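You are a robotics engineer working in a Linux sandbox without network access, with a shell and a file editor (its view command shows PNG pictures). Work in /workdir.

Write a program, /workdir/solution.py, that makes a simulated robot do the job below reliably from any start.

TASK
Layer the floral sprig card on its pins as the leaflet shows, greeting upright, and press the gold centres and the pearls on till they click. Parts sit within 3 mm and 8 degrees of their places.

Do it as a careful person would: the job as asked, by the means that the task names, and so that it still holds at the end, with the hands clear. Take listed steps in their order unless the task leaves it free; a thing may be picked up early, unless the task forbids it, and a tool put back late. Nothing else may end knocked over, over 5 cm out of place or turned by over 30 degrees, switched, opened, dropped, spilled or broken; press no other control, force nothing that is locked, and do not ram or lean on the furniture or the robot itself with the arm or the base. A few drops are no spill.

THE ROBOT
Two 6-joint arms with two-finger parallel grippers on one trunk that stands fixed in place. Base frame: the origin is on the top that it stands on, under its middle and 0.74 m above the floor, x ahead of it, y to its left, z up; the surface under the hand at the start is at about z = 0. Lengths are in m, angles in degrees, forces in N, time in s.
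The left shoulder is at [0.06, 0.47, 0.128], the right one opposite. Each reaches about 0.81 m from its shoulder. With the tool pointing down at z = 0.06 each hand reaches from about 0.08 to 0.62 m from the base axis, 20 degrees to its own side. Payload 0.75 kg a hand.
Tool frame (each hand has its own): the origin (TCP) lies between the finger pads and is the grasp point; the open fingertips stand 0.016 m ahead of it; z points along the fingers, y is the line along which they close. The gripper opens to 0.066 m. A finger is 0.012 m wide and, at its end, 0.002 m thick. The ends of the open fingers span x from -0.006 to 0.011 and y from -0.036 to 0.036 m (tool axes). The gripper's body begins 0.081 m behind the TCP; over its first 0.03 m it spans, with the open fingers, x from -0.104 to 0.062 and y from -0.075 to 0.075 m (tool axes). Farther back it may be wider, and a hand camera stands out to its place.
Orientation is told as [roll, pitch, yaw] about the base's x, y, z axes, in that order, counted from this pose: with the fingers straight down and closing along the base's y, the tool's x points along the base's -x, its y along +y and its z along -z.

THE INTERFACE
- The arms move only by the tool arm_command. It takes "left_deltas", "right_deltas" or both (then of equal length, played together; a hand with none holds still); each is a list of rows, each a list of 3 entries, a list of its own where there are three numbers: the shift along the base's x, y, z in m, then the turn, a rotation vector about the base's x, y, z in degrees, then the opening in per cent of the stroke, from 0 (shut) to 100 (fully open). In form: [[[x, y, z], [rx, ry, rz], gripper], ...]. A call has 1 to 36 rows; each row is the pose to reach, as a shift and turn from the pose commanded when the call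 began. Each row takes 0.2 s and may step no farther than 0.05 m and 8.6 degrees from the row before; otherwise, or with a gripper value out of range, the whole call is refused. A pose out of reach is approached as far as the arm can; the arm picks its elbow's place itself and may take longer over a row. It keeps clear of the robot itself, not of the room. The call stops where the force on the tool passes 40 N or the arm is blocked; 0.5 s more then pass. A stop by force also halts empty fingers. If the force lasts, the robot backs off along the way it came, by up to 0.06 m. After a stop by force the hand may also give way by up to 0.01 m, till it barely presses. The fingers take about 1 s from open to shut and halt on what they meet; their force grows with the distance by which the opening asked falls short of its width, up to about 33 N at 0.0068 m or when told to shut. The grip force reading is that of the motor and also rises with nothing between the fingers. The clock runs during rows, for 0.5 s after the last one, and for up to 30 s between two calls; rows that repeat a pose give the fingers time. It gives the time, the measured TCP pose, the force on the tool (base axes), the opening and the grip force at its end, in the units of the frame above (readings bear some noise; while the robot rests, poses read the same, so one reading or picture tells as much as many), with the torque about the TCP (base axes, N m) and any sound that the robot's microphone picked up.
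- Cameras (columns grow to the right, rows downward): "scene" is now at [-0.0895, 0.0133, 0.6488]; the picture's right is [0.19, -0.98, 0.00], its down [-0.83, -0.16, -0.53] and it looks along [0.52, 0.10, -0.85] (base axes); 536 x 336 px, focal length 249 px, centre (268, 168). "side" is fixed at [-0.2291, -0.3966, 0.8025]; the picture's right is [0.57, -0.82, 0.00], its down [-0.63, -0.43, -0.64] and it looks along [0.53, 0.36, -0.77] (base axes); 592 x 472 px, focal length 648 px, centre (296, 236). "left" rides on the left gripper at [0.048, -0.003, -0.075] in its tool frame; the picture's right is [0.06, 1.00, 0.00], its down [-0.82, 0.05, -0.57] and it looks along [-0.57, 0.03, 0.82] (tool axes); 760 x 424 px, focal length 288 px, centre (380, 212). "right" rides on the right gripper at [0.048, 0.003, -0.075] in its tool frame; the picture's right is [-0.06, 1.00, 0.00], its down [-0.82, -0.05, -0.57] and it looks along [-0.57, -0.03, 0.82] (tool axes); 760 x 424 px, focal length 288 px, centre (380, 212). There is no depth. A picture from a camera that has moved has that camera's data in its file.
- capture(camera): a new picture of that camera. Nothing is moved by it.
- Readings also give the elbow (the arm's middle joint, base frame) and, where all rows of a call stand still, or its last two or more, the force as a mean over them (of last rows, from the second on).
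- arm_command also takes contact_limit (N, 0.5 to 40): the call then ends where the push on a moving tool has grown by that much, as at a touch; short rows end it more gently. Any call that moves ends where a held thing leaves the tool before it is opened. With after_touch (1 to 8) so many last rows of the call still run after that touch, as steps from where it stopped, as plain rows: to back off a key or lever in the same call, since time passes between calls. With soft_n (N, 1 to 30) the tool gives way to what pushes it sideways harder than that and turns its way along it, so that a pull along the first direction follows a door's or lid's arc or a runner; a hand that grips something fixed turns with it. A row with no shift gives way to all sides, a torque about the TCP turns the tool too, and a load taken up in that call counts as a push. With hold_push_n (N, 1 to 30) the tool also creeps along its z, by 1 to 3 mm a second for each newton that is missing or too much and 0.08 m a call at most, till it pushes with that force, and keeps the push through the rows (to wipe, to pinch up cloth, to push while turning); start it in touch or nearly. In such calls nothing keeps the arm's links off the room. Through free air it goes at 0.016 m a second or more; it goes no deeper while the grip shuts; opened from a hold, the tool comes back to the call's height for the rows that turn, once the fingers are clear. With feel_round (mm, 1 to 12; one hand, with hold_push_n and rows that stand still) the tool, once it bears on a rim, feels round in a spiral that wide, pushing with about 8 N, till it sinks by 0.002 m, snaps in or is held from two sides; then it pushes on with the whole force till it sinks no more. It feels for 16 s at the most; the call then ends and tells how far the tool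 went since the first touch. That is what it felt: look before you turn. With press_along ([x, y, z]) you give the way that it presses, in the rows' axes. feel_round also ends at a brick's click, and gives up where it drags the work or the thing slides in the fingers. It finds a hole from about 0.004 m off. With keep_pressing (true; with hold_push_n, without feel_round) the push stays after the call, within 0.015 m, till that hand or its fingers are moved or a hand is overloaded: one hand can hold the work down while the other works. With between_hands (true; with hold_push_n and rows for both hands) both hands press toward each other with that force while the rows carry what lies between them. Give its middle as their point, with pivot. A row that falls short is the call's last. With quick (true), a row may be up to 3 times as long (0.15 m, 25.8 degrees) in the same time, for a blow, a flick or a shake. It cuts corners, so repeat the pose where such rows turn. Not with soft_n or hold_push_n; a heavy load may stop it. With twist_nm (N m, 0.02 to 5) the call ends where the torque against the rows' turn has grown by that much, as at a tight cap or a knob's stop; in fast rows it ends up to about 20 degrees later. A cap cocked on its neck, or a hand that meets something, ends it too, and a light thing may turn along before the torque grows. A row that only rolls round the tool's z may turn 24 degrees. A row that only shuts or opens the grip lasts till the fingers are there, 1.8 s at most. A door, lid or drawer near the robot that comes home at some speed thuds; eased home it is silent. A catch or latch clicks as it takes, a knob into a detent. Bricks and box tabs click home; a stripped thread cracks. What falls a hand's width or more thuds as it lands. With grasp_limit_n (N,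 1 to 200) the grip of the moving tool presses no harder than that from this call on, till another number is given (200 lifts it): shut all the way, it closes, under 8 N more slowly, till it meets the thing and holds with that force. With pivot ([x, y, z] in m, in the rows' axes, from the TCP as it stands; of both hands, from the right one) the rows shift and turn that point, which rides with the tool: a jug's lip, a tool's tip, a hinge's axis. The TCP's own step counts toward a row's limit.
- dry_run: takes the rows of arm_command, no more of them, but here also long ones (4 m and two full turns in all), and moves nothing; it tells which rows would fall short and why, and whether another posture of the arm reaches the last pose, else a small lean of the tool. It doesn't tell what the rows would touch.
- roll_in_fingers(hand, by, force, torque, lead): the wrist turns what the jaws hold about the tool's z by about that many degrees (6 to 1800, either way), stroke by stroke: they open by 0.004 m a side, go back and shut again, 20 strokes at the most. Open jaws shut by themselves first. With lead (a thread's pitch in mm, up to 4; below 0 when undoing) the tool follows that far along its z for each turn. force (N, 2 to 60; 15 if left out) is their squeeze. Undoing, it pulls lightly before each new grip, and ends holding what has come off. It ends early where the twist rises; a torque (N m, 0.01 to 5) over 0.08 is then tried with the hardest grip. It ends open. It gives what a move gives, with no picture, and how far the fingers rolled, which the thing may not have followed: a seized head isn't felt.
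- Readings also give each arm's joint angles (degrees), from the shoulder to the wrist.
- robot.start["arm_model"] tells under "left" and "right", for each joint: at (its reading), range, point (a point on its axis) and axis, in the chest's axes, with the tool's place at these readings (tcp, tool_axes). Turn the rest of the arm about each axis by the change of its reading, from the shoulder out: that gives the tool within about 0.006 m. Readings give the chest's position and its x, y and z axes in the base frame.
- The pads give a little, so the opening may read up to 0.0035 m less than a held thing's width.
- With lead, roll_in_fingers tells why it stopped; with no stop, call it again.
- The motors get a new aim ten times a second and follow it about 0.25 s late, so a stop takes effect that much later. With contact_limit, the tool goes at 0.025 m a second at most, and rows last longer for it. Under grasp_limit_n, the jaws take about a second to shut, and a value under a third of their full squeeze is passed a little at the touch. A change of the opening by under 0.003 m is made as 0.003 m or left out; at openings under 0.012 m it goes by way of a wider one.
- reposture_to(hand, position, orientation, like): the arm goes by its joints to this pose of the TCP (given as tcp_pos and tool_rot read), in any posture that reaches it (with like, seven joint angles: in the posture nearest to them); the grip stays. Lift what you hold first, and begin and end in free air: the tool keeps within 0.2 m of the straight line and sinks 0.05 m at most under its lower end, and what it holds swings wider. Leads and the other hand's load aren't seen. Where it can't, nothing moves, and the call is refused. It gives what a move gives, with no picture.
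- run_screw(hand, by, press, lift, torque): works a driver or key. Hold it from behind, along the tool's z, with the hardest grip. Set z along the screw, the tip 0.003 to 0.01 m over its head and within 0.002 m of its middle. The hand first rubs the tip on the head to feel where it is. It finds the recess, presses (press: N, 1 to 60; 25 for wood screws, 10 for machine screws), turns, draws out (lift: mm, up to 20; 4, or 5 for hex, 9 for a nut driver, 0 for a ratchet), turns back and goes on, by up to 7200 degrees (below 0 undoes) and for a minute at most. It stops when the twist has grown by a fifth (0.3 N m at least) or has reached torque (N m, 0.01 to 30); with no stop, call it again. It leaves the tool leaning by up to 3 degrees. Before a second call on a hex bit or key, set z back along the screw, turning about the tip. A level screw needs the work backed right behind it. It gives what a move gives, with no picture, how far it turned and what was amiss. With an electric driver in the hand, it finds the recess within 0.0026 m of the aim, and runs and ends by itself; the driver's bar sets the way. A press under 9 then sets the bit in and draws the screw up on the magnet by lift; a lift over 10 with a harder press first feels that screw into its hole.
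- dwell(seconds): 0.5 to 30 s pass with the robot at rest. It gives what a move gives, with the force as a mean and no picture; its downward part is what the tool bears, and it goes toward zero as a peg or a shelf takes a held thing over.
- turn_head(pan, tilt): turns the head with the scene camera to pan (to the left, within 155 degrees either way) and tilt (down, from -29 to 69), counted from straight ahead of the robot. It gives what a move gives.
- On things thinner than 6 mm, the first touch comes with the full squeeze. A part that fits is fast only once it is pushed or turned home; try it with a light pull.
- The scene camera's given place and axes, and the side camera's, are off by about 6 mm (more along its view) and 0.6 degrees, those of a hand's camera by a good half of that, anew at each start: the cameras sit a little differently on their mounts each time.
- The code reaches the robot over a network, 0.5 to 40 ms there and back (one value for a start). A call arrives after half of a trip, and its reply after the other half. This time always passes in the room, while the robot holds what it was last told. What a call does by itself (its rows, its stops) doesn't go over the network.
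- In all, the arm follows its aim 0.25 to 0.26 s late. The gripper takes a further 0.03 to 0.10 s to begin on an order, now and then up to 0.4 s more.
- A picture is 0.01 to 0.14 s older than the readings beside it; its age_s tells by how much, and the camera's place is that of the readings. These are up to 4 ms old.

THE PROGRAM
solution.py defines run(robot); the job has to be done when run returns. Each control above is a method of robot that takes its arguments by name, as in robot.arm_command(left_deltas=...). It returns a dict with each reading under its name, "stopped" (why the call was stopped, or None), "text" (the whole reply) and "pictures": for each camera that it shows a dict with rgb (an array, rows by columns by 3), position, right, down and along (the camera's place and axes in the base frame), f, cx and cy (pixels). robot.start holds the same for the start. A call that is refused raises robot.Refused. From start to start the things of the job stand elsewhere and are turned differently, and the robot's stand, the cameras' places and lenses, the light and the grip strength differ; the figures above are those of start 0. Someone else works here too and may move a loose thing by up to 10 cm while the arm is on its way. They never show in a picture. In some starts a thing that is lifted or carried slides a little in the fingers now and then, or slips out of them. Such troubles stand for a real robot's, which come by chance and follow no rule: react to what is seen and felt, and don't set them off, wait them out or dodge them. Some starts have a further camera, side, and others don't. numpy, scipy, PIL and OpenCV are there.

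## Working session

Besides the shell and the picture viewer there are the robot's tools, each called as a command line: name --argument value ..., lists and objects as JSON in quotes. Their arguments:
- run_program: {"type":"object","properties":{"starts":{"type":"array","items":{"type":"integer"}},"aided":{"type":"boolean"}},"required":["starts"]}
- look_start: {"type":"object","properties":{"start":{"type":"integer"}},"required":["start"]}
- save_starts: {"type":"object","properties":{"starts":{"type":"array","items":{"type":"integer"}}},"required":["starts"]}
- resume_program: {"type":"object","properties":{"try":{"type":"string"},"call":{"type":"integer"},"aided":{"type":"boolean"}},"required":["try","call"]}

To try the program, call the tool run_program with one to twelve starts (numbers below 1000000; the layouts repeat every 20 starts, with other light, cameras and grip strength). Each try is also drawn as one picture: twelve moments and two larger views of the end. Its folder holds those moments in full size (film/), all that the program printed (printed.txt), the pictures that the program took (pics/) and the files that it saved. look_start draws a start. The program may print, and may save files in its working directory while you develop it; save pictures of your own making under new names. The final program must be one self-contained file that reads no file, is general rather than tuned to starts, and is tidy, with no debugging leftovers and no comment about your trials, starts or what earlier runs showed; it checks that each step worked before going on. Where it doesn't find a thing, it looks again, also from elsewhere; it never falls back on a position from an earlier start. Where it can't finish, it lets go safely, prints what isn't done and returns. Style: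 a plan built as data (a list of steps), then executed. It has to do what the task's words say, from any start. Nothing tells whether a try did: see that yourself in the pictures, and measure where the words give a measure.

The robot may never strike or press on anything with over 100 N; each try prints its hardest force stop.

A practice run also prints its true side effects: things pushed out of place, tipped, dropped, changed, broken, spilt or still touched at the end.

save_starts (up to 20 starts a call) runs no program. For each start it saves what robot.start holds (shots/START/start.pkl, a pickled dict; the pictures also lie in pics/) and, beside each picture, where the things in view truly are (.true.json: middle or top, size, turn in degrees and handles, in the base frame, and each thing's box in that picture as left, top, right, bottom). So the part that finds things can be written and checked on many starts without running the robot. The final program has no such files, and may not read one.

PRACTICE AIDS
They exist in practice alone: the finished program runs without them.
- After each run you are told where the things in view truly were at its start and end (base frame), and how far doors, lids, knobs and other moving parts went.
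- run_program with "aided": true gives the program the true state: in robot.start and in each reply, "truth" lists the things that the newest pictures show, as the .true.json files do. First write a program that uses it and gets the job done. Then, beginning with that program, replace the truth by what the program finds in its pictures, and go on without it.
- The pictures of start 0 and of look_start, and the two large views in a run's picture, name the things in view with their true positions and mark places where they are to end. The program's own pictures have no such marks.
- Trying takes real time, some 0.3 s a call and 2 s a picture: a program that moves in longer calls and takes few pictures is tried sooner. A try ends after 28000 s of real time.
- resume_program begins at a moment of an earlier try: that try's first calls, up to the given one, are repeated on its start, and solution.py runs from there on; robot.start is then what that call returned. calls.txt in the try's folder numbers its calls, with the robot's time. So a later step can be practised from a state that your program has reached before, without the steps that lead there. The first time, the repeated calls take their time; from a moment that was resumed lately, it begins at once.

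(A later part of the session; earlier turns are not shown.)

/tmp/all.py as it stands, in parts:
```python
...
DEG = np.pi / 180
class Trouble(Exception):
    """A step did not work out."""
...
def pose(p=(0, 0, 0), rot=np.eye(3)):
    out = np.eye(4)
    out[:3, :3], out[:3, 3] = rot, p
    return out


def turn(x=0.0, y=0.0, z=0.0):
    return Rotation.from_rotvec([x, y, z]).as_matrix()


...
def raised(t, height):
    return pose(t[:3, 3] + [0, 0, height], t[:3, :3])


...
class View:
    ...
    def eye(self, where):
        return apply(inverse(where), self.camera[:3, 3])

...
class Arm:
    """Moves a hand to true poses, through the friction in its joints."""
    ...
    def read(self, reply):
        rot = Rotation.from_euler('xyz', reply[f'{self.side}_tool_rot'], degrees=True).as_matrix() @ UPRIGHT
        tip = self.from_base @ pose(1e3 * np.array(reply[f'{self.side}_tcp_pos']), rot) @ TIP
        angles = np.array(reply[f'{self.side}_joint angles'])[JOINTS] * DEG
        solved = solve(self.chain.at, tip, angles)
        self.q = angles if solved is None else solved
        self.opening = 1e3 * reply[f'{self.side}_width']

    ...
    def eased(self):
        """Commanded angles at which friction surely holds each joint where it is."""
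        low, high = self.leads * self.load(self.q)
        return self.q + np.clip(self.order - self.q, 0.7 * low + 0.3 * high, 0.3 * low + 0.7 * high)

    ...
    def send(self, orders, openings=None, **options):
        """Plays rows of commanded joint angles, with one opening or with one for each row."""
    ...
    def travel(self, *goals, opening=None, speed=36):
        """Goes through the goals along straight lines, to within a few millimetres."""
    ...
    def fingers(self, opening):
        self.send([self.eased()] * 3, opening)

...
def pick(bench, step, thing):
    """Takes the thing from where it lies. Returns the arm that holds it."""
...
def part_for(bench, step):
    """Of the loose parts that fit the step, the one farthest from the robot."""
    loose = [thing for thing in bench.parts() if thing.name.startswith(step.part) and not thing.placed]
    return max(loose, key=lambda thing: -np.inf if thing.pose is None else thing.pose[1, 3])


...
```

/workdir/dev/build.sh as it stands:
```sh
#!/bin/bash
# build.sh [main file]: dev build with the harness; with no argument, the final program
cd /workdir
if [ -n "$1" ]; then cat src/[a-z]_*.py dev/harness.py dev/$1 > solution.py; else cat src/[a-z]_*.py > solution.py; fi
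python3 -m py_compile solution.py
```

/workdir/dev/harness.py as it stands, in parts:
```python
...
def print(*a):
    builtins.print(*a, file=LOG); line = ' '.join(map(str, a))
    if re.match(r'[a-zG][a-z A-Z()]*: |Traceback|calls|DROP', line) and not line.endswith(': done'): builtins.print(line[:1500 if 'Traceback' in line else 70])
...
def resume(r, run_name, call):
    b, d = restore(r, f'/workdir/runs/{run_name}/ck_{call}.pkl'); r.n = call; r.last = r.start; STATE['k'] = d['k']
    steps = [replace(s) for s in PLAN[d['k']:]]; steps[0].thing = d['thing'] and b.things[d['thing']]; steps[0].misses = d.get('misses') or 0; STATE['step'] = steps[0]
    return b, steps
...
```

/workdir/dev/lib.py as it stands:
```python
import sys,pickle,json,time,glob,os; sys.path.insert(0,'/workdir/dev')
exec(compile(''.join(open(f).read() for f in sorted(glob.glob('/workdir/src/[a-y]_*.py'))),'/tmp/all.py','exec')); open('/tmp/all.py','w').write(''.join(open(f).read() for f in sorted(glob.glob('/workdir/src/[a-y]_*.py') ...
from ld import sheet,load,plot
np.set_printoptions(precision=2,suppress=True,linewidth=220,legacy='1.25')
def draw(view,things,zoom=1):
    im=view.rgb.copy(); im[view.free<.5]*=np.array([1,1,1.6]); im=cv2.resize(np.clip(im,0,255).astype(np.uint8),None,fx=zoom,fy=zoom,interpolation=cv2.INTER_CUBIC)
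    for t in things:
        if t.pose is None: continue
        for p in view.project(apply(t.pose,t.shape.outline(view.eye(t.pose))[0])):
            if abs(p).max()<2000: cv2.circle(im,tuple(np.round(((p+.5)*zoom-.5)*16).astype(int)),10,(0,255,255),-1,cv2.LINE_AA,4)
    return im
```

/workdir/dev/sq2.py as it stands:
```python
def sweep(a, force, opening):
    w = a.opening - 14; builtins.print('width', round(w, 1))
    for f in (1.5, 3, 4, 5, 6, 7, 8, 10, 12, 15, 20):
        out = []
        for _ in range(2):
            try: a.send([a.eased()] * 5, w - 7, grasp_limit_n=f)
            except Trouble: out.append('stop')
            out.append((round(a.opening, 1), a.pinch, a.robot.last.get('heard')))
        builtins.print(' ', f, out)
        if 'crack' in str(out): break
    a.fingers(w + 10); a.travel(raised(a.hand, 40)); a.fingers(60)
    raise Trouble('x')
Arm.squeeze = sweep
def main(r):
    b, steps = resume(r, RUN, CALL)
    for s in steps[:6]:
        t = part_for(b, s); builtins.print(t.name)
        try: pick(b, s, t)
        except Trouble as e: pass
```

```bash
cd /workdir; sed -i "s/resume(r, RUN, CALL)/resume(r, '030_start37', 211)/" dev/sq2.py; dev/build.sh sq2.py; echo ok
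```

```text
ok
```

resume_program --try "030_start37" --call 211 --aided true

```text
start 37: the program ran to its end; ended at 572 s after 191 calls; force stops 0; side effects: none; picture: runs/031_start37/film.png
truly, at the start (base frame, m): inked panel middle [0.198, 0.22, 0.024], turned -90.0 degrees; sprig stem middle [0.325, 0.223, 0.023], turned -90.0 degrees; leaf pair middle [0.343, -0.305, 0.022], turned -90.0 degrees; large pink blossom middle [0.255, -0.227, 0.026], turned -90.0 degrees; small pink blossom middle [0.167, -0.156, 0.025], turned -90.0 degrees; leaf pair middle [0.255, -0.305, 0.022], turned -90.0 degrees; large orange blossom middle [0.167, -0.227, 0.026], turned -90.0 degrees; small orange blossom middle [0.343, -0.156, 0.025], turned -90.0 degrees; leaf pair middle [0.167, -0.305, 0.022], turned -90.0 degrees; large yellow blossom middle [0.343, -0.227, 0.026], turned -90.0 degrees; small yellow blossom middle [0.255, -0.156, 0.025], turned -90.0 degrees; greeting banner middle [0.366, -0.01, 0.025], turned -90.0 degrees; gold flower centre middle [0.31, 0.09, 0.016], turned -90.0 degrees; gold flower centre middle [0.38, -0.086, 0.016], turned -4.0 degrees; gold flower centre middle [0.384, 0.116, 0.016], turned 64.0 degrees; white pearl middle [0.364, 0.061, 0.015], turned -107.0 degrees
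truly, at the end (base frame, m): inked panel middle [0.207, -0.011, 0.015], turned -90.0 degrees; sprig stem middle [0.208, -0.01, 0.018], turned -90.0 degrees; leaf pair middle [0.212, 0.033, 0.02], turned -162.0 degrees; large pink blossom middle [0.254, -0.227, 0.026], turned -92.0 degrees; small pink blossom middle [0.166, -0.156, 0.025], turned -92.0 degrees; leaf pair middle [0.228, -0.013, 0.02], turned 172.0 degrees; large orange blossom middle [0.167, -0.228, 0.026], turned -91.0 degrees; small orange blossom middle [0.342, -0.156, 0.025], turned -90.0 degrees; leaf pair middle [0.215, -0.057, 0.02], turned 154.0 degrees; large yellow blossom middle [0.343, -0.227, 0.026], turned -91.0 degrees; small yellow blossom middle [0.254, -0.156, 0.025], turned -90.0 degrees; greeting banner middle [0.366, -0.01, 0.025], turned -90.0 degrees; gold flower centre middle [0.31, 0.09, 0.016], turned -90.0 degrees; gold flower centre middle [0.38, -0.086, 0.016], turned -4.0 degrees; gold flower centre middle [0.384, 0.116, 0.016], turned 64.0 degrees; white pearl middle [0.364, 0.061, 0.015], turned -107.0 degrees
(31.7, 1.3, None), (30.7, 1.4, None)]
  4 [(30.7, 1.6, None), (30.7, 1.8, None)]
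  5 [(30.7, 1.0, None), (30.7, 1.2, None)]
  6 [(30.7, 1.8, None), (30.7, 1.0, None)]
  7 [(30.7, 1.7, None), (30.7, 1.2, None)]
  8 [(30.7, 1.3, None), (30.7, 1.3, None)]
  10 [(30.7, 1.2, None), (30.7, 1.7, None)]
  12 [(30.7, 1.5, None), 'stop', (29.6, 0.5, None)]
  15 [(26.2, 12.5, None), (29.0, 17.3, None)]
  20 [(29.2, 6.0, None), (26.0, 11.4, None)]
large yellow
width 32.8
  1.5 [(32.5, 1.2, None), (32.3, 1.1, None)]
  3 [(31.7, 2.3, None), (31.7, 1.7, None)]
  4 [(31.7, 2.3, None), (31.7, 1.9, None)]
  5 [(31.3, 3.1, None), (31.3, 3.8, None)]
  6 [(30.7, 5.1, None), (30.7, 5.1, None)]
  7 [(30.7, 5.4, None), (30.7, 4.9, None)]
  8 [(30.4, 6.0, None), (30.4, 6.3, None)]
  10 [(29.8, 8.7, None), (29.8, 8.7, None)]
  12 [(29.4, 10.5, None), (29.4, 10.7, None)]
  15 [(29.0, 12.7, None), (29.0, 12.7, None)]
  20 [(29.0, 12.7, None), (29.0, 12.7, None)]
small pink
width 31.4
  1.5 [(30.0, 6.8, None), (29.6, 2.1, None)]
  3 [(29.4, 2.0, None), (29.4, 2.4, None)]
  4 [(29.4, 2.3, None), (29.4, 3.3, None)]
  5 [(29.0, 3.3, None), (29.0, 2.7, None)]
  6 [(28.1, 5.4, None), (28.1, 5.1, None)]
  7 [(27.9, 6.3, None), (27.9, 6.1, None)]
  8 [(27.9, 6.6, None), (27.7, 6.6, None)]
  10 [(26.9, 7.9, None), (26.9, 8.3, None)]
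  12 [(26.0, 9.4, None), (25.8, 9.4, None)]
  15 [(25.8, 9.2, None), (25.8, 9.3, None)]
  20 [(25.8, 9.2, None), (25.8, 9.2, None)]
small orange
width 26.7
  1.5 [(26.0, 3.0, None), (26.0, 2.8, None)]
  3 [(26.0, 3.4, None), (26.0, 2.5, None)]
  4 [(26.0, 2.7, None), (26.0, 2.9, None)]
  5 [(25.6, 3.3, None), (25.6, 4.1, None)]
  6 [(25.2, 6.1, None), (25.2, 5.8, None)]
  7 [(25.2, 6.2, None), (25.2, 5.7, None)]
  8 [(25.0, 6.3, None), (25.0, 5.9, None)]
  10 [(24.6, 8.8, None), (24.6, 8.6, None)]
  12 [(23.9, 10.5, None), (23.9, 9.8, None)]
  15 [(23.7, 13.3, None), (23.7, 13.2, None)]
  20 [(22.9, 13.7, None), (22.9, 13.5, None)]
small yellow
width 23.8
  1.5 [(23.3, 1.6, None), (23.3, 1.0, None)]
  3 [(23.1, 1.7, None), (23.1, 1.2, None)]
  4 [(22.9, 3.6, None), (22.9, 3.5, None)]
  5 [(22.9, 3.9, None), (22.9, 3.3, None)]
  6 [(22.3, 5.5, None), (22.3, 5.8, None)]
  7 [(22.3, 5.5, None), (22.3, 5.8, None)]
  8 [(22.3, 6.8, None), (22.3, 6.8, None)]
  10 [(21.8, 8.1, None), (21.8, 8.4, None)]
  12 [(21.4, 11.0, None), (21.4, 10.5, None)]
  15 [(21.2, 13.3, None), (21.2, 13.3, None)]
  20 [(20.8, 17.4, None), (20.8, 17.2, None)]
calls 402 pics 12 real 519 cpu 4
```

```bash
cd /workdir; head -30 runs/031_start37/printed.txt | cut -c1-160; grep -n "squeezed\|stopped" runs/030_start3[789]/log.txt | grep -B1 "(12" | cut -c1-170 | head -30
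```

```text
large pink
width 42.9
  1.5 [(41.6, 1.5, None), (37.8, 1.0, None)]
  3 [(36.7, 1.1, None), 'stop', (32.8, 1.7, None)]
  4 [(33.6, 15.9, None), (35.7, 3.2, None)]
  5 [(35.5, 1.1, None), (35.5, 2.2, None)]
  6 [(35.5, 2.4, None), (35.5, 2.2, None)]
  7 [(35.5, 1.8, None), (35.5, 1.9, None)]
  8 [(35.5, 1.7, None), (35.5, 2.0, None)]
  10 [(35.5, 1.8, None), (35.5, 1.8, None)]
  12 [(35.3, 1.9, None), (35.3, 1.5, None)]
  15 [(35.3, 0.9, None), (35.3, 1.5, None)]
  20 [(35.3, 1.6, None), (35.3, 1.8, None)]
large orange
width 37.2
  1.5 [(36.1, 2.0, None), (33.2, 1.3, None)]
  3 [(31.7, 1.3, None), (30.7, 1.4, None)]
  4 [(30.7, 1.6, None), (30.7, 1.8, None)]
  5 [(30.7, 1.0, None), (30.7, 1.2, None)]
  6 [(30.7, 1.8, None), (30.7, 1.0, None)]
  7 [(30.7, 1.7, None), (30.7, 1.2, None)]
  8 [(30.7, 1.3, None), (30.7, 1.3, None)]
  10 [(30.7, 1.2, None), (30.7, 1.7, None)]
  12 [(30.7, 1.5, None), 'stop', (29.6, 0.5, None)]
  15 [(26.2, 12.5, None), (29.0, 17.3, None)]
  20 [(29.2, 6.0, None), (26.0, 11.4, None)]
large yellow
width 32.8
  1.5 [(32.5, 1.2, None), (32.3, 1.1, None)]
  3 [(31.7, 2.3, None), (31.7, 1.7, None)]
runs/030_start37/log.txt:143:   call 220 ['stopped in row 1 (right hand): the held thing left the tool; the commanded pose is now the measured one']
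runs/030_start37/log.txt:144:  squeezed (12, 38.495289073197924) opening 38.4 pinch 0.9
runs/030_start37/log.txt:165:   call 256 ['stopped in row 2 (right hand): the held thing left the tool; the commanded pose is now the measured one']
runs/030_start37/log.txt:166:  squeezed (12, 32.76805474312101) opening 32.1 pinch 1.6
runs/030_start37/log.txt:187:  squeezed (12, 28.2054510462226) opening 29.6 pinch 8.9
runs/030_start37/log.txt:208:   call 319 ['heard: crack', 'stopped in row 3 (right hand): the held thing left the tool; the commanded pose is now the measured one']
runs/030_start37/log.txt:209:  squeezed (12, 27.889820408407722) opening 27.9 pinch 0.1
--
runs/030_start38/log.txt:143:   call 207 ['stopped in row 2 (right hand): the held thing left the tool; the commanded pose is now the measured one']
runs/030_start38/log.txt:144:  squeezed (12, 38.495289073197924) opening 38.4 pinch 0.6
runs/030_start38/log.txt:166:   call 240 ['stopped in row 4 (right hand): the held thing left the tool; the commanded pose is now the measured one']
runs/030_start38/log.txt:167:  squeezed (12, 32.76805474312101) opening 32.4 pinch 0.5
runs/030_start38/log.txt:188:  squeezed (12, 28.2054510462226) opening 30.0 pinch 7.6
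runs/030_start38/log.txt:211:  squeezed (12, 27.889820408407722) opening 29.1 pinch 3.8
runs/030_start38/log.txt:237:  squeezed (12, 23.734459567223162) opening 24.9 pinch 6.7
runs/030_start38/log.txt:262:  squeezed (12, 20.36524807437081) opening 22.2 pinch 7.4
--
runs/030_start39/log.txt:168:   call 259 ['stopped in row 4 (right hand): the held thing left the tool; the commanded pose is now the measured one']
runs/030_start39/log.txt:169:  squeezed (12, 38.495289073197924) opening 38.4 pinch 1.0
runs/030_start39/log.txt:192:   call 288 ['stopped in row 4 (right hand): the held thing left the tool; the commanded pose is now the measured one']
runs/030_start39/log.txt:193:  squeezed (12, 32.76805474312101) opening 32.5 pinch 1.3
runs/030_start39/log.txt:219:  squeezed (12, 28.2054510462226) opening 30.2 pinch 8.6
runs/030_start39/log.txt:242:  squeezed (12, 27.889820408407722) opening 28.7 pinch 5.8
runs/030_start39/log.txt:263:  squeezed (12, 23.73445956722316) opening 25.3 pinch 7.5
runs/030_start39/log.txt:286:  squeezed (12, 20.36524807437081) opening 22.2 pinch 8.0
```

```bash
cd /workdir; cat > dev/sq2.py <<'E'
def sweep(a, force, opening):
    w = a.opening - 14; out = []
    for f, s in ((4, 3.5), (6, 3.5), (6, 5), (7.9, 5), (10, 3.5), (12, 3.5), (12, 3.5), (12, 5), (15, 5), (20, 5), (20, 7), (30, 7)):
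        stop = ''
        try: a.send([a.eased()] * 4, w - s, grasp_limit_n=f)
        except Trouble: stop = 'S'
        h = a.robot.last.get('heard'); out.append(f'{f}/{s}:{stop}{w - a.opening:.1f},{a.pinch}' + (str(h) if h else ''))
        if h: break
        try: a.fingers(w + 14)
        except Trouble: pass
    builtins.print(round(w, 1), ' '.join(out))
    a.fingers(w + 10); a.travel(raised(a.hand, 40)); a.fingers(60)
    raise Trouble('x')
Arm.squeeze = sweep
def main(r):
    b, steps = resume(r, '030_start37', 211)
    for s in steps[:6]:
        t = part_for(b, s); builtins.print(t.name)
        try: pick(b, s, t)
        except Trouble as e: pass
E
dev/build.sh sq2.py
```

```text
(no output)
```

resume_program --try "030_start37" --call 211

```text
start 37: the program ran to its end; ended at 554 s after 184 calls; force stops 0; side effects: sprig pink small broken; picture: runs/032_start37/film.png
truly, at the start (base frame, m): inked panel middle [0.198, 0.22, 0.024], turned -90.0 degrees; sprig stem middle [0.325, 0.223, 0.023], turned -90.0 degrees; leaf pair middle [0.343, -0.305, 0.022], turned -90.0 degrees; large pink blossom middle [0.255, -0.227, 0.026], turned -90.0 degrees; small pink blossom middle [0.167, -0.156, 0.025], turned -90.0 degrees; leaf pair middle [0.255, -0.305, 0.022], turned -90.0 degrees; large orange blossom middle [0.167, -0.227, 0.026], turned -90.0 degrees; small orange blossom middle [0.343, -0.156, 0.025], turned -90.0 degrees; leaf pair middle [0.167, -0.305, 0.022], turned -90.0 degrees; large yellow blossom middle [0.343, -0.227, 0.026], turned -90.0 degrees; small yellow blossom middle [0.255, -0.156, 0.025], turned -90.0 degrees; greeting banner middle [0.366, -0.01, 0.025], turned -90.0 degrees; gold flower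 centre middle [0.31, 0.09, 0.016], turned -90.0 degrees; gold flower centre middle [0.38, -0.086, 0.016], turned -4.0 degrees; gold flower centre middle [0.384, 0.116, 0.016], turned 64.0 degrees; white pearl middle [0.364, 0.061, 0.015], turned -107.0 degrees
truly, at the end (base frame, m): inked panel middle [0.207, -0.011, 0.015], turned -90.0 degrees; sprig stem middle [0.208, -0.01, 0.018], turned -90.0 degrees; leaf pair middle [0.212, 0.033, 0.02], turned -162.0 degrees; large pink blossom middle [0.254, -0.228, 0.026], turned -102.0 degrees; small pink blossom middle [0.167, -0.157, 0.025], turned -89.0 degrees; leaf pair middle [0.228, -0.013, 0.02], turned 172.0 degrees; large orange blossom middle [0.166, -0.227, 0.026], turned -68.0 degrees; small orange blossom middle [0.343, -0.156, 0.025], turned -91.0 degrees; leaf pair middle [0.215, -0.057, 0.02], turned 154.0 degrees; large yellow blossom middle [0.342, -0.227, 0.026], turned -70.0 degrees; small yellow blossom middle [0.254, -0.155, 0.025], turned -90.0 degrees; greeting banner middle [0.366, -0.01, 0.025], turned -90.0 degrees; gold flower centre middle [0.31, 0.09, 0.016], turned -90.0 degrees; gold flower centre middle [0.38, -0.086, 0.016], turned -4.0 degrees; gold flower centre middle [0.384, 0.116, 0.016], turned 64.0 degrees; white pearl middle [0.364, 0.061, 0.015], turned -107.0 degrees
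large pink
42.9 4/3.5:1.1,3.7 6/3.5:S4.3,1.2 6/5:0.9,4.9 7.9/5:2.6,4.6 10/3.5:3.6,4.1 12/3.5:S5.3,1.0 12/3.5:S3.0,1.9 12/5:5.1,5.7 15/5:5.1,1.8 20/5:S4.0,2.1 20/7:S7.6,1.9 30/7:S6.8,0.1
large orange
38.1 4/3.5:S3.4,0.9 6/3.5:S3.0,1.1 6/5:1.6,4.8 7.9/5:S5.8,1.1 10/3.5:3.0,4.1 12/3.5:S3.4,0.9 12/3.5:S5.1,0.6 12/5:6.2,18.3 15/5:S3.9,0.0 20/5:S4.5,0.8 20/7:S7.0,0.1 30/7:6.8,0.3
large yellow
33.3 4/3.5:1.0,1.8 6/3.5:2.6,5.4 6/5:2.6,5.1 7.9/5:2.9,6.2 10/3.5:S6.0,15.9 12/3.5:4.5,19.3 12/3.5:S2.9,0.9 12/5:S7.5,16.2 15/5:5.4,0.1 20/5:5.0,0.1 20/7:7.5,0.0 30/7:7.5,0.1
small pink
31.8 4/3.5:1.8,4.1 6/3.5:S3.5,0.1crack
small orange
26.3 4/3.5:0.3,4.4 6/3.5:0.3,5.4 6/5:0.3,4.7 7.9/5:0.3,4.9 10/3.5:1.7,8.1 12/3.5:1.9,8.8 12/3.5:1.9,9.0 12/5:1.7,10.5 15/5:2.6,12.1 20/5:2.6,12.7 20/7:2.8,17.0 30/7:4.2,12.9
small yellow
24.0 4/3.5:0.9,2.7 6/3.5:1.3,3.7 6/5:1.3,5.3 7.9/5:1.9,6.9 10/3.5:1.9,6.8 12/3.5:1.9,7.3 12/3.5:2.2,8.0 12/5:2.6,10.8 15/5:2.8,13.5 20/5:2.8,13.4 20/7:3.2,17.3 30/7:3.6,20.7
calls 395 pics 12 real 382 cpu 4
```

```bash
cd /workdir; ls runs/032_start37/pics runs/032_start37/film | head -40; python3 dev/show.py 032_start37 0 2 4 6 8 10 raw=1 cols=2; ls v/s.png
```

```text
runs/032_start37/film:
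00_292s.png
01_308s.png
02_325s.png
03_363s.png
04_382s.png
05_403s.png
06_425s.png
07_448s.png
08_472s.png
09_525s.png
10_554s.png
11_554s.png

runs/032_start37/pics:
246_right.json
246_right.png
248_right.json
248_right.png
251_right.json
251_right.png
285_right.json
285_right.png
288_right.json
288_right.png
322_right.json
322_right.png
325_right.json
325_right.png
359_right.json
359_right.png
362_right.json
362_right.png
374_right.json
374_right.png
377_right.json
377_right.png
409_right.json
409_right.png
412_right.json
v/s.png
```

View /workdir/v/s.png

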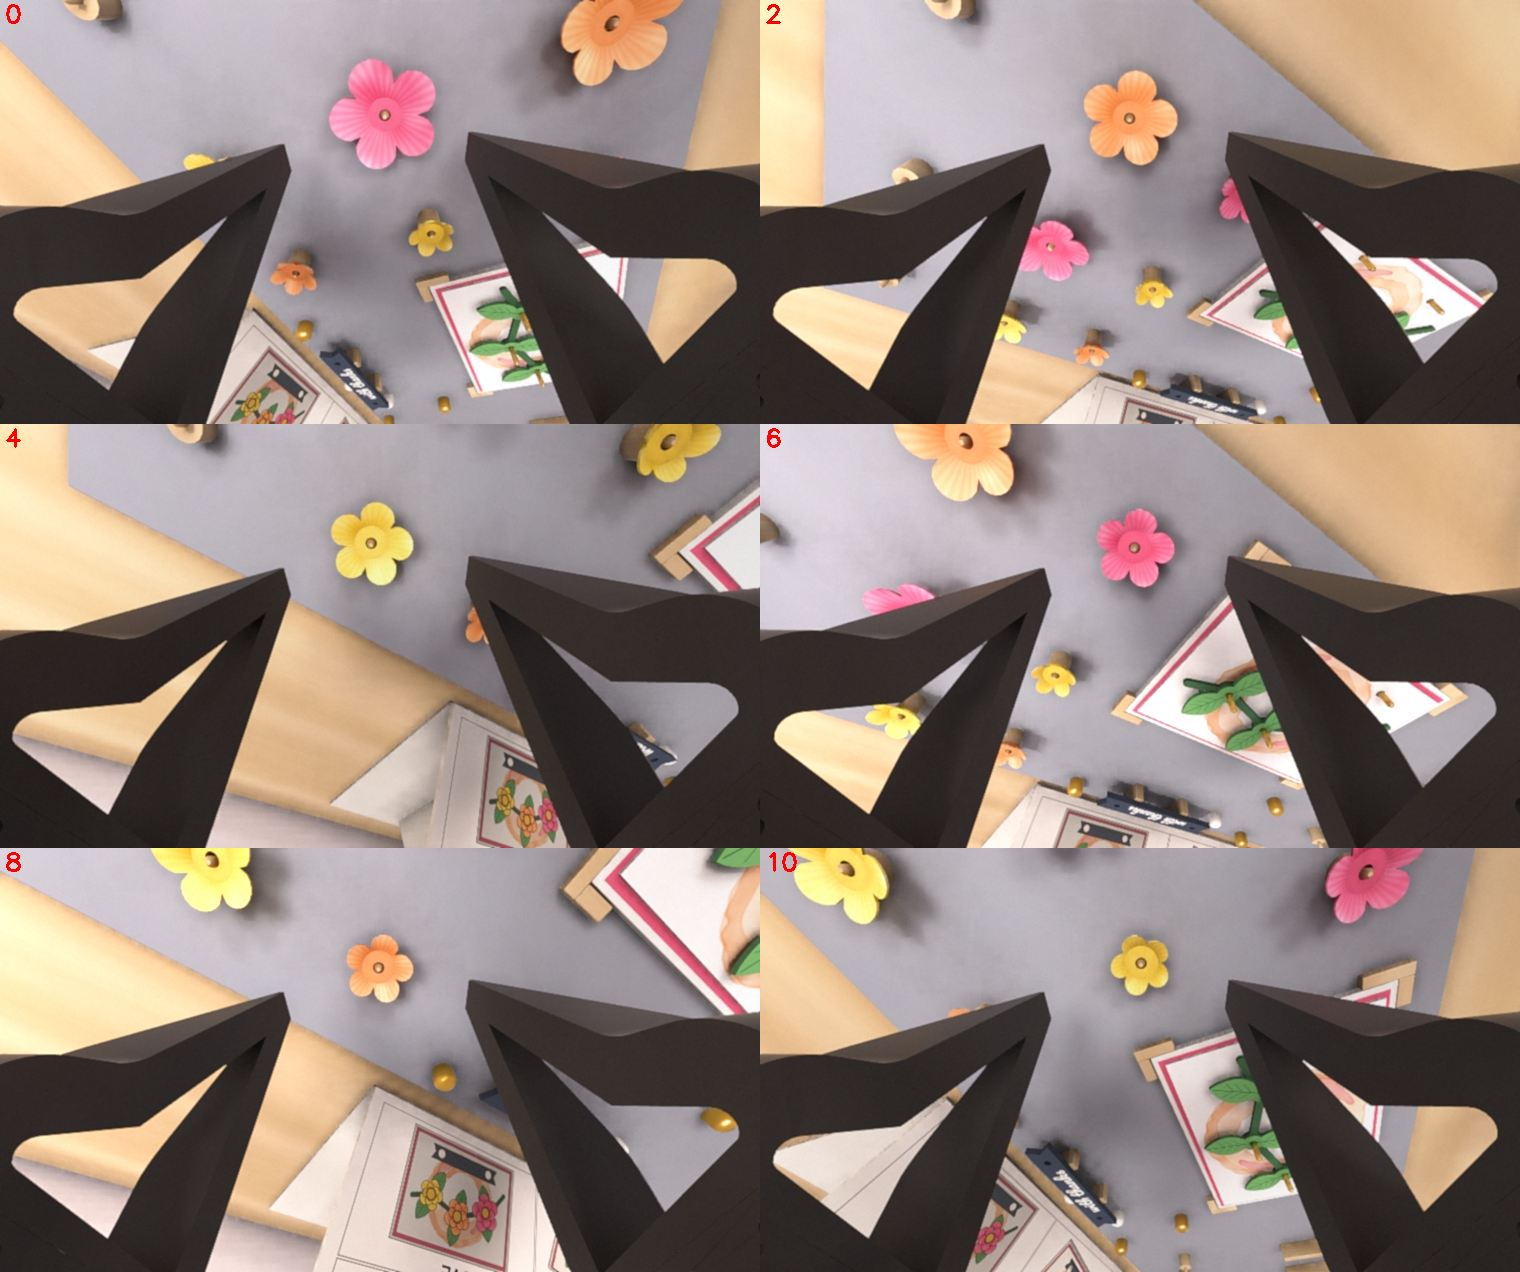

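```bash
cd /workdir; cat > dev/sq2.py <<'E'
OUT = []
def sweep(a, force, opening):
    w = a.opening - 14; w = opening + HOLD.squeeze; out = []
    for f, s in PLANS:
        stop = ''
        try: a.send([a.eased()] * 3, w - s, grasp_limit_n=f)
        except Trouble: stop = 'S'
        h = a.robot.last.get('heard'); out.append(f'{stop}{w - a.opening:.1f},{a.pinch}' + (str(h) if h else ''))
    OUT.append(' '.join(out))
    try: a.fingers(w + 10)
    except Trouble: pass
    a.travel(raised(a.hand, 40)); a.fingers(60)
    raise Trouble('x')
Arm.squeeze = sweep
def main(r):
    global HOLD, PLANS
    b, steps = resume(r, '030_start37', 211)
    for k, PLANS, n in SERIES:
        s = steps[k]; HOLD = s.hold; t = part_for(b, s); OUT.clear()
        for _ in range(n):
            try: pick(b, s, t)
            except Trouble as e: pass
            if OUT and 'crack' in OUT[-1]: break
        builtins.print(t.name, PLANS, ' | '.join(OUT))
SERIES = [(3, [(3, -1.5), (3, 2), (3, 2)], 10), (3, [(4, -1), (4, 3), (4, 3)], 10), (2, [(12, 5), (12, 5)], 8)]
E
dev/build.sh sq2.py
```

```text
(no output)
```

resume_program --try "030_start37" --call 211

```text
start 37: the program ran to its end; ended at 619 s after 299 calls; force stops 0; side effects: sprig pink small broken; picture: runs/033_start37/film.png
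truly, at the start (base frame, m): inked panel middle [0.198, 0.22, 0.024], turned -90.0 degrees; sprig stem middle [0.325, 0.223, 0.023], turned -90.0 degrees; leaf pair middle [0.343, -0.305, 0.022], turned -90.0 degrees; large pink blossom middle [0.255, -0.227, 0.026], turned -90.0 degrees; small pink blossom middle [0.167, -0.156, 0.025], turned -90.0 degrees; leaf pair middle [0.255, -0.305, 0.022], turned -90.0 degrees; large orange blossom middle [0.167, -0.227, 0.026], turned -90.0 degrees; small orange blossom middle [0.343, -0.156, 0.025], turned -90.0 degrees; leaf pair middle [0.167, -0.305, 0.022], turned -90.0 degrees; large yellow blossom middle [0.343, -0.227, 0.026], turned -90.0 degrees; small yellow blossom middle [0.255, -0.156, 0.025], turned -90.0 degrees; greeting banner middle [0.366, -0.01, 0.025], turned -90.0 degrees; gold flower centre middle [0.31, 0.09, 0.016], turned -90.0 degrees; gold flower centre middle [0.38, -0.086, 0.016], turned -4.0 degrees; gold flower centre middle [0.384, 0.116, 0.016], turned 64.0 degrees; white pearl middle [0.364, 0.061, 0.015], turned -107.0 degrees
truly, at the end (base frame, m): inked panel middle [0.207, -0.011, 0.015], turned -90.0 degrees; sprig stem middle [0.208, -0.01, 0.018], turned -90.0 degrees; leaf pair middle [0.212, 0.033, 0.02], turned -162.0 degrees; large pink blossom middle [0.255, -0.227, 0.026], turned -90.0 degrees; small pink blossom middle [0.168, -0.156, 0.025], turned -86.0 degrees; leaf pair middle [0.228, -0.013, 0.02], turned 172.0 degrees; large orange blossom middle [0.167, -0.227, 0.026], turned -90.0 degrees; small orange blossom middle [0.343, -0.156, 0.025], turned -90.0 degrees; leaf pair middle [0.215, -0.057, 0.02], turned 154.0 degrees; large yellow blossom middle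 [0.342, -0.227, 0.026], turned -86.0 degrees; small yellow blossom middle [0.255, -0.156, 0.025], turned -90.0 degrees; greeting banner middle [0.366, -0.01, 0.025], turned -90.0 degrees; gold flower centre middle [0.38, -0.086, 0.016], turned -4.0 degrees; gold flower centre middle [0.384, 0.116, 0.016], turned 64.0 degrees; white pearl middle [0.364, 0.061, 0.015], turned -107.0 degrees; card project board middle [0.258, -0.01, 0.014], turned -90.0 degrees
small pink [(3, -1.5), (3, 2), (3, 2)] -1.1,0.2 1.8,2.4 1.8,2.0 | -0.5,0.0 1.6,1.8 1.6,2.3 | -2.4,0.1 S1.8,9.8 S-4.1,0.0 | -2.8,0.0 1.2,0.1 1.0,0.2 | -3.0,0.0 1.0,0.4 1.0,0.4 | -2.2,0.0 2.0,0.3crack 2.0,0.1
small pink [(4, -1), (4, 3), (4, 3)] -2.2,0.0 S3.3,1.3 3.3,1.1 | -5.3,0.2 2.6,1.2 2.6,0.9 | -0.5,0.0 2.4,0.1 2.4,0.1 | -2.6,0.0 2.8,0.7 2.8,0.8 | -2.2,0.0 1.8,0.0 1.8,0.0 | -0.3,0.0 2.4,0.7 2.4,0.2 | -3.0,0.0 3.1,0.2 3.1,0.9 | -0.3,0.1 3.3,1.2 3.3,1.0 | -0.9,0.0 2.6,0.3 2.8,0.2 | -2.2,0.0 3.5,1.0 3.5,0.8
large yellow [(12, 5), (12, 5)] 2.5,9.4 3.4,7.2 | 2.1,9.9 3.4,7.9 | 2.8,9.8 3.2,7.8 | 2.3,6.5 3.6,8.9 | 2.8,8.8 3.4,7.6 | 0.4,8.6 3.6,8.7 | 2.8,9.9 3.4,6.9 | 2.5,9.1 3.4,7.5
calls 510 pics 48 real 345 cpu 11
```

```bash
cd /workdir; cat > dev/sq2.py <<'E'
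OUT = []
def sweep(a, force, opening):
    w = opening + HOLD.squeeze; out = []
    for f, s in PLANS:
        stop = ''
        try: a.send([a.eased()] * 4, w - s, grasp_limit_n=f)
        except Trouble: stop = 'S'
        h = a.robot.last.get('heard'); out.append(f'{stop}{w - a.opening:.1f},{a.pinch:.0f}' + (str(h) if h else ''))
    OUT.append(NAME + ':' + ' '.join(out))
    try: a.fingers(w + 10)
    except Trouble: pass
    a.travel(raised(a.hand, 30)); a.fingers(60)
    raise Trouble('x')
Arm.squeeze = sweep
_cg = choose_grasp
def choose_grasp(b, s, t):
    arm, g, w = _cg(b, s, t); return arm, g @ VAR, w
def var(name):
    k, v = name[0], float(name[1:])
    return pose(np.eye(3)['xyz'.index(k)] * v) if k in 'xyz' else pose(rot=turn(*np.eye(3)['rlw'.index(k)] * v * DEG))
def main(r):
    global HOLD, PLANS, VAR, NAME
    b, steps = resume(r, '030_start37', 211)
    for k, PLANS, names in SERIES:
        s = steps[k]; HOLD = s.hold; t = part_for(b, s); OUT.clear()
        for NAME in names.split():
            VAR = var(NAME)
            try: pick(b, s, t)
            except Trouble as e: pass
            if OUT and 'crack' in OUT[-1]: break
        builtins.print(t.name, ' | '.join(OUT))
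V = 'x0 x2.5 x-2.5 x5 x-5 w7 w-7 w18 w-18 z2.5 z-2.5 l12 l-12 r5 r-5 y2 y-2 x0'
SERIES = [(2, [(12, 4), (12, 4)], V), (0, [(12, 4), (12, 4)], V), (4, [(12, 3.5), (12, 3.5)], V)]
E
dev/build.sh sq2.py
```

```text
(no output)
```

resume_program --try "030_start37" --call 211

```text
start 37: the program ran to its end; ended at 1041 s after 650 calls; force stops 0; side effects: none; picture: runs/034_start37/film.png
truly, at the start (base frame, m): inked panel middle [0.198, 0.22, 0.024], turned -90.0 degrees; sprig stem middle [0.325, 0.223, 0.023], turned -90.0 degrees; leaf pair middle [0.343, -0.305, 0.022], turned -90.0 degrees; large pink blossom middle [0.255, -0.227, 0.026], turned -90.0 degrees; small pink blossom middle [0.167, -0.156, 0.025], turned -90.0 degrees; leaf pair middle [0.255, -0.305, 0.022], turned -90.0 degrees; large orange blossom middle [0.167, -0.227, 0.026], turned -90.0 degrees; small orange blossom middle [0.343, -0.156, 0.025], turned -90.0 degrees; leaf pair middle [0.167, -0.305, 0.022], turned -90.0 degrees; large yellow blossom middle [0.343, -0.227, 0.026], turned -90.0 degrees; small yellow blossom middle [0.255, -0.156, 0.025], turned -90.0 degrees; greeting banner middle [0.366, -0.01, 0.025], turned -90.0 degrees; gold flower centre middle [0.31, 0.09, 0.016], turned -90.0 degrees; gold flower centre middle [0.38, -0.086, 0.016], turned -4.0 degrees; gold flower centre middle [0.384, 0.116, 0.016], turned 64.0 degrees; white pearl middle [0.364, 0.061, 0.015], turned -107.0 degrees
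truly, at the end (base frame, m): inked panel middle [0.207, -0.011, 0.015], turned -90.0 degrees; sprig stem middle [0.208, -0.01, 0.018], turned -90.0 degrees; leaf pair middle [0.212, 0.033, 0.02], turned -162.0 degrees; large pink blossom middle [0.254, -0.226, 0.026], turned -101.0 degrees; small pink blossom middle [0.167, -0.156, 0.025], turned -90.0 degrees; leaf pair middle [0.228, -0.013, 0.02], turned 172.0 degrees; large orange blossom middle [0.167, -0.227, 0.026], turned -90.0 degrees; small orange blossom middle [0.343, -0.156, 0.025], turned -79.0 degrees; leaf pair middle [0.215, -0.056, 0.02], turned 154.0 degrees; large yellow blossom middle [0.343, -0.227, 0.026], turned -85.0 degrees; small yellow blossom middle [0.255, -0.156, 0.025], turned -90.0 degrees; greeting banner middle [0.366, -0.01, 0.025], turned -90.0 degrees; gold flower centre middle [0.31, 0.09, 0.016], turned -90.0 degrees; gold flower centre middle [0.38, -0.086, 0.016], turned -4.0 degrees; gold flower centre middle [0.384, 0.116, 0.016], turned 64.0 degrees; white pearl middle [0.384, 0.01, 0.015], turned -133.0 degrees
large yellow x0:1.3,8 3.0,6 | x2.5:3.2,7 2.8,6 | x-2.5:3.2,7 2.8,5 | x5:2.8,6 2.8,6 | x-5:3.4,4 3.0,5 | w7:2.8,7 2.8,7 | w-7:2.5,7 2.5,7 | w18:2.3,8 2.5,8 | w-18:2.8,9 2.5,7 | z2.5:3.0,8 3.0,6 | z-2.5:3.0,6 3.0,6 | l12:3.0,8 2.8,5 | l-12:3.0,7 3.0,6 | r5:3.2,8 3.0,5 | r-5:3.0,8 2.8,5 | y2:3.0,6 3.0,7 | y-2:3.0,8 2.8,6 | x0:3.0,8 3.0,7
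large pink x0:S8.6,1 4.2,1 | x2.5:4.2,3 S4.9,1 | x-2.5:S5.3,2 5.3,1 | x5:4.2,2 S5.1,1 | x-5:S5.1,0 5.1,1 | w7:3.6,2 S4.4,1 | w-7:4.4,3 S5.3,2 | w18:S2.8,1 S3.6,1 | w-18:S3.6,2 3.8,1 | z2.5:S4.4,1 3.8,6 | z-2.5:S4.4,0 4.0,1 | l12:S5.1,1 5.3,0 | l-12:S5.7,2 4.0,1 | r5:S3.0,0 5.5,4 | r-5:S5.1,1 4.2,0 | y2:S3.6,1 3.4,7 | y-2:S3.6,1 4.0,1 | x0:S5.7,2 3.0,0
small orange x0:2.4,8 2.2,6 | x2.5:2.4,7 2.4,7 | x-2.5:2.4,7 2.4,6 | x5:2.4,6 2.4,6 | x-5:2.4,6 2.4,5 | w7:2.2,9 2.2,7 | w-7:2.2,7 2.2,7 | w18:2.0,8 2.2,8 | w-18:2.2,8 2.2,8 | z2.5:2.2,6 2.2,6 | z-2.5:2.2,7 2.4,6 | l12:2.4,7 2.4,7 | l-12:2.4,6 2.4,6 | r5:2.4,7 2.4,6 | r-5:2.4,7 2.4,6 | y2:2.4,7 2.4,6 | y-2:2.4,8 2.2,6 | x0:2.4,7 2.4,6
calls 861 pics 108 real 900 cpu 26
```

```bash
cd /workdir; python3 - <<'E'
s=open('dev/sq2.py').read()
s=s[:s.index("V = 'x0")]+"""SERIES = [(3, [(1.5, 3.5)] * 4 + [(4, 3.5)], 'x0 ' * 20), (3, [(12, 3.5)] * 2, 'x0 ' * 15)]
"""
s=s.replace("OUT.append(NAME + ':' + ' '.join(out))","OUT.append(' '.join(out))")
open('dev/sq2.py','w').write(s)
E
dev/build.sh sq2.py
```

```text
(no output)
```

resume_program --try "030_start37" --call 211

```text
start 37: the program ran to its end; ended at 566 s after 237 calls; force stops 0; side effects: sprig pink small broken; picture: runs/035_start37/film.png
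truly, at the start (base frame, m): inked panel middle [0.198, 0.22, 0.024], turned -90.0 degrees; sprig stem middle [0.325, 0.223, 0.023], turned -90.0 degrees; leaf pair middle [0.343, -0.305, 0.022], turned -90.0 degrees; large pink blossom middle [0.255, -0.227, 0.026], turned -90.0 degrees; small pink blossom middle [0.167, -0.156, 0.025], turned -90.0 degrees; leaf pair middle [0.255, -0.305, 0.022], turned -90.0 degrees; large orange blossom middle [0.167, -0.227, 0.026], turned -90.0 degrees; small orange blossom middle [0.343, -0.156, 0.025], turned -90.0 degrees; leaf pair middle [0.167, -0.305, 0.022], turned -90.0 degrees; large yellow blossom middle [0.343, -0.227, 0.026], turned -90.0 degrees; small yellow blossom middle [0.255, -0.156, 0.025], turned -90.0 degrees; greeting banner middle [0.366, -0.01, 0.025], turned -90.0 degrees; gold flower centre middle [0.31, 0.09, 0.016], turned -90.0 degrees; gold flower centre middle [0.38, -0.086, 0.016], turned -4.0 degrees; gold flower centre middle [0.384, 0.116, 0.016], turned 64.0 degrees; white pearl middle [0.364, 0.061, 0.015], turned -107.0 degrees
truly, at the end (base frame, m): inked panel middle [0.207, -0.011, 0.015], turned -90.0 degrees; sprig stem middle [0.208, -0.01, 0.018], turned -90.0 degrees; leaf pair middle [0.212, 0.033, 0.02], turned -162.0 degrees; large pink blossom middle [0.255, -0.227, 0.026], turned -90.0 degrees; small pink blossom middle [0.166, -0.156, 0.025], turned -90.0 degrees; leaf pair middle [0.228, -0.013, 0.02], turned 172.0 degrees; large orange blossom middle [0.167, -0.227, 0.026], turned -90.0 degrees; small orange blossom middle [0.343, -0.156, 0.025], turned -90.0 degrees; leaf pair middle [0.215, -0.057, 0.02], turned 154.0 degrees; large yellow blossom middle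 [0.343, -0.227, 0.026], turned -90.0 degrees; small yellow blossom middle [0.255, -0.156, 0.025], turned -90.0 degrees; greeting banner middle [0.366, -0.01, 0.025], turned -90.0 degrees; gold flower centre middle [0.31, 0.09, 0.016], turned -90.0 degrees; gold flower centre middle [0.38, -0.086, 0.016], turned -4.0 degrees; gold flower centre middle [0.384, 0.116, 0.016], turned 64.0 degrees; white pearl middle [0.364, 0.061, 0.015], turned -107.0 degrees
small pink 1.2,1 1.2,2 1.2,2 1.2,2 2.0,3 | 1.4,3 2.0,3 2.0,3 2.0,3 2.0,2 | 0.5,1 2.0,3 2.0,3 2.0,2 2.0,3 | 0.5,1 2.0,2 1.8,2 1.8,3 2.0,3 | 0.7,2 1.0,1 1.0,1 1.0,1 2.0,2 | 0.3,1 0.3,1 2.0,2 1.8,2 1.8,2 | 1.2,4 1.8,2 1.8,2 1.8,2 2.2,4 | 1.2,4 2.0,3 2.0,2 2.0,3 2.0,2 | 1.4,3 2.0,2 2.0,2 2.0,2 2.0,2 | 1.0,5 1.6,2 1.8,2 1.6,2 2.2,3 | 1.6,3 2.0,2 2.0,3 2.0,3 2.0,3 | 0.7,2 1.2,1 1.2,2 1.2,2 2.4,5 | 0.5,1 2.2,3 2.2,3 2.2,4 2.2,3 | 2.2,6 2.0,3 2.0,3 2.0,3 2.0,2 | 1.4,4 2.0,2 2.0,2 2.0,2 2.0,2 | 0.3,1 S3.7,0crack 3.7,0 3.7,0 3.5,1
Traceback (most recent call last):
  File "solution.py", line 2010, in run
    try: main(r)
         ~~~~^^^
  File "solution.py", line 2042, in main
    try: pick(b, s, t)
         ~~~~^^^^^^^^^
  File "solution.py", line 1530, in pick
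    arm, grasp, width = choose_grasp(bench, step, thing)
                        ~~~~~~~~~~~~^^^^^^^^^^^^^^^^^^^^
  File "solution.py", line 2031, in choose_grasp
    arm, g, w = _cg(b, s, t); return arm, g @ VAR, w
                ~~~^^^^^^^^^
  File "solution.py", line 1979, in choose_grasp
    out = _choose_grasp(b, s, t); print(' grasp', t.name, out[0].side, 'at', t.pose[:3, 3].round(1), 'yaw', round(heading(t.pose @ out[1] @ pose(rot=np.diag([1, -1, -1]))) / DEG), 'lean', round(180 - tilt(out[1]) / DEG), 'width', round(out[2], 1)); return out
  File "solution.py", line 1479, in choose_grasp
    here, there = (obstacles_round(bench, thing, where) for where in (thing.pose, release))
    ^^^^^^^^^^^
  File "solution.py", line 1479, in <genexpr>
    here, there = (obstacles_round(bench, thing, where) for where in (thing.pose, release))
                   ~~~~~~~~~~~~~~~^^^^^^^^^^^^^^^^^^^^^
  File "solution.py", line 1470, in obstacles_round
    return points[np.linalg.norm((points - where[:3, 3])[:, :2], axis=1) > 8]
                                           ~~~~~^^^^^^^
TypeError: 'NoneType' object is not subscriptable

calls 448 pics 33 real 360 cpu 8
```

```bash
cd /workdir; ls; ls dev src; wc -l src/*; cat dev/build.sh dev/sm.sh
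```

```text
__pycache__
dev
mont.py
pics
runs
shots
solution.py
src
start0
v
dev:
a7.py
all.py
an1.py
an2.py
an3.py
an4.py
an5.py
an6.py
ba.pkl
ba.py
ba2.pkl
ba2.py
base0.py
build.sh
capfit.py
capfit2.py
col.py
crops.py
drift.py
drop.py
fake.py
fing.py
g1.py
g2.py
g3.py
g4.py
g5.py
g6.py
harness.py
id1.py
id2.py
idle.py
kin.py
lay.py
ld.py
lf.py
lib.py
lint.py
m1.py
m2.py
m3.py
m4.py
mv.py
p1.py
p2.py
p3.py
p4.py
p5.py
pearl.py
pins.py
rect.py
rl.py
rl0.py
show.py
slides.py
sm.sh
sq.py
sq2.py
t2.py
t3.py
t4.py
t5.py
t6.py
t_gold.py
t_gold2.py
t_gr.py
t_loc.py
t_mask.py
t_off.py
t_pan.py
t_scene.py
vis0.py

src:
a_head.py
b_shapes.py
c_vision.py
d_arm.py
e_bench.py
f_panel.py
g_parts.py
h_plan.py
  106 src/a_head.py
  220 src/b_shapes.py
  347 src/c_vision.py
  366 src/d_arm.py
  296 src/e_bench.py
  105 src/f_panel.py
  317 src/g_parts.py
  126 src/h_plan.py
 1883 total
#!/bin/bash
# build.sh [main file]: dev build with the harness; with no argument, the final program
cd /workdir
if [ -n "$1" ]; then cat src/[a-z]_*.py dev/harness.py dev/$1 > solution.py; else cat src/[a-z]_*.py > solution.py; fi
python3 -m py_compile solution.py
#!/bin/bash
# sm.sh RUN: the troubles of each try
for d in /workdir/runs/$1*; do echo "== $(basename $d)"; grep -nE "^[a-zG][a-z A-Z()]*: |Traceback|Error|DROP|  locate|   call " $(ls $d/log.txt 2>/dev/null || echo $d/printed.txt) | grep -vE ": done|heard: snap'\]|held thing" | cut -c1-${2:-150}; done
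```

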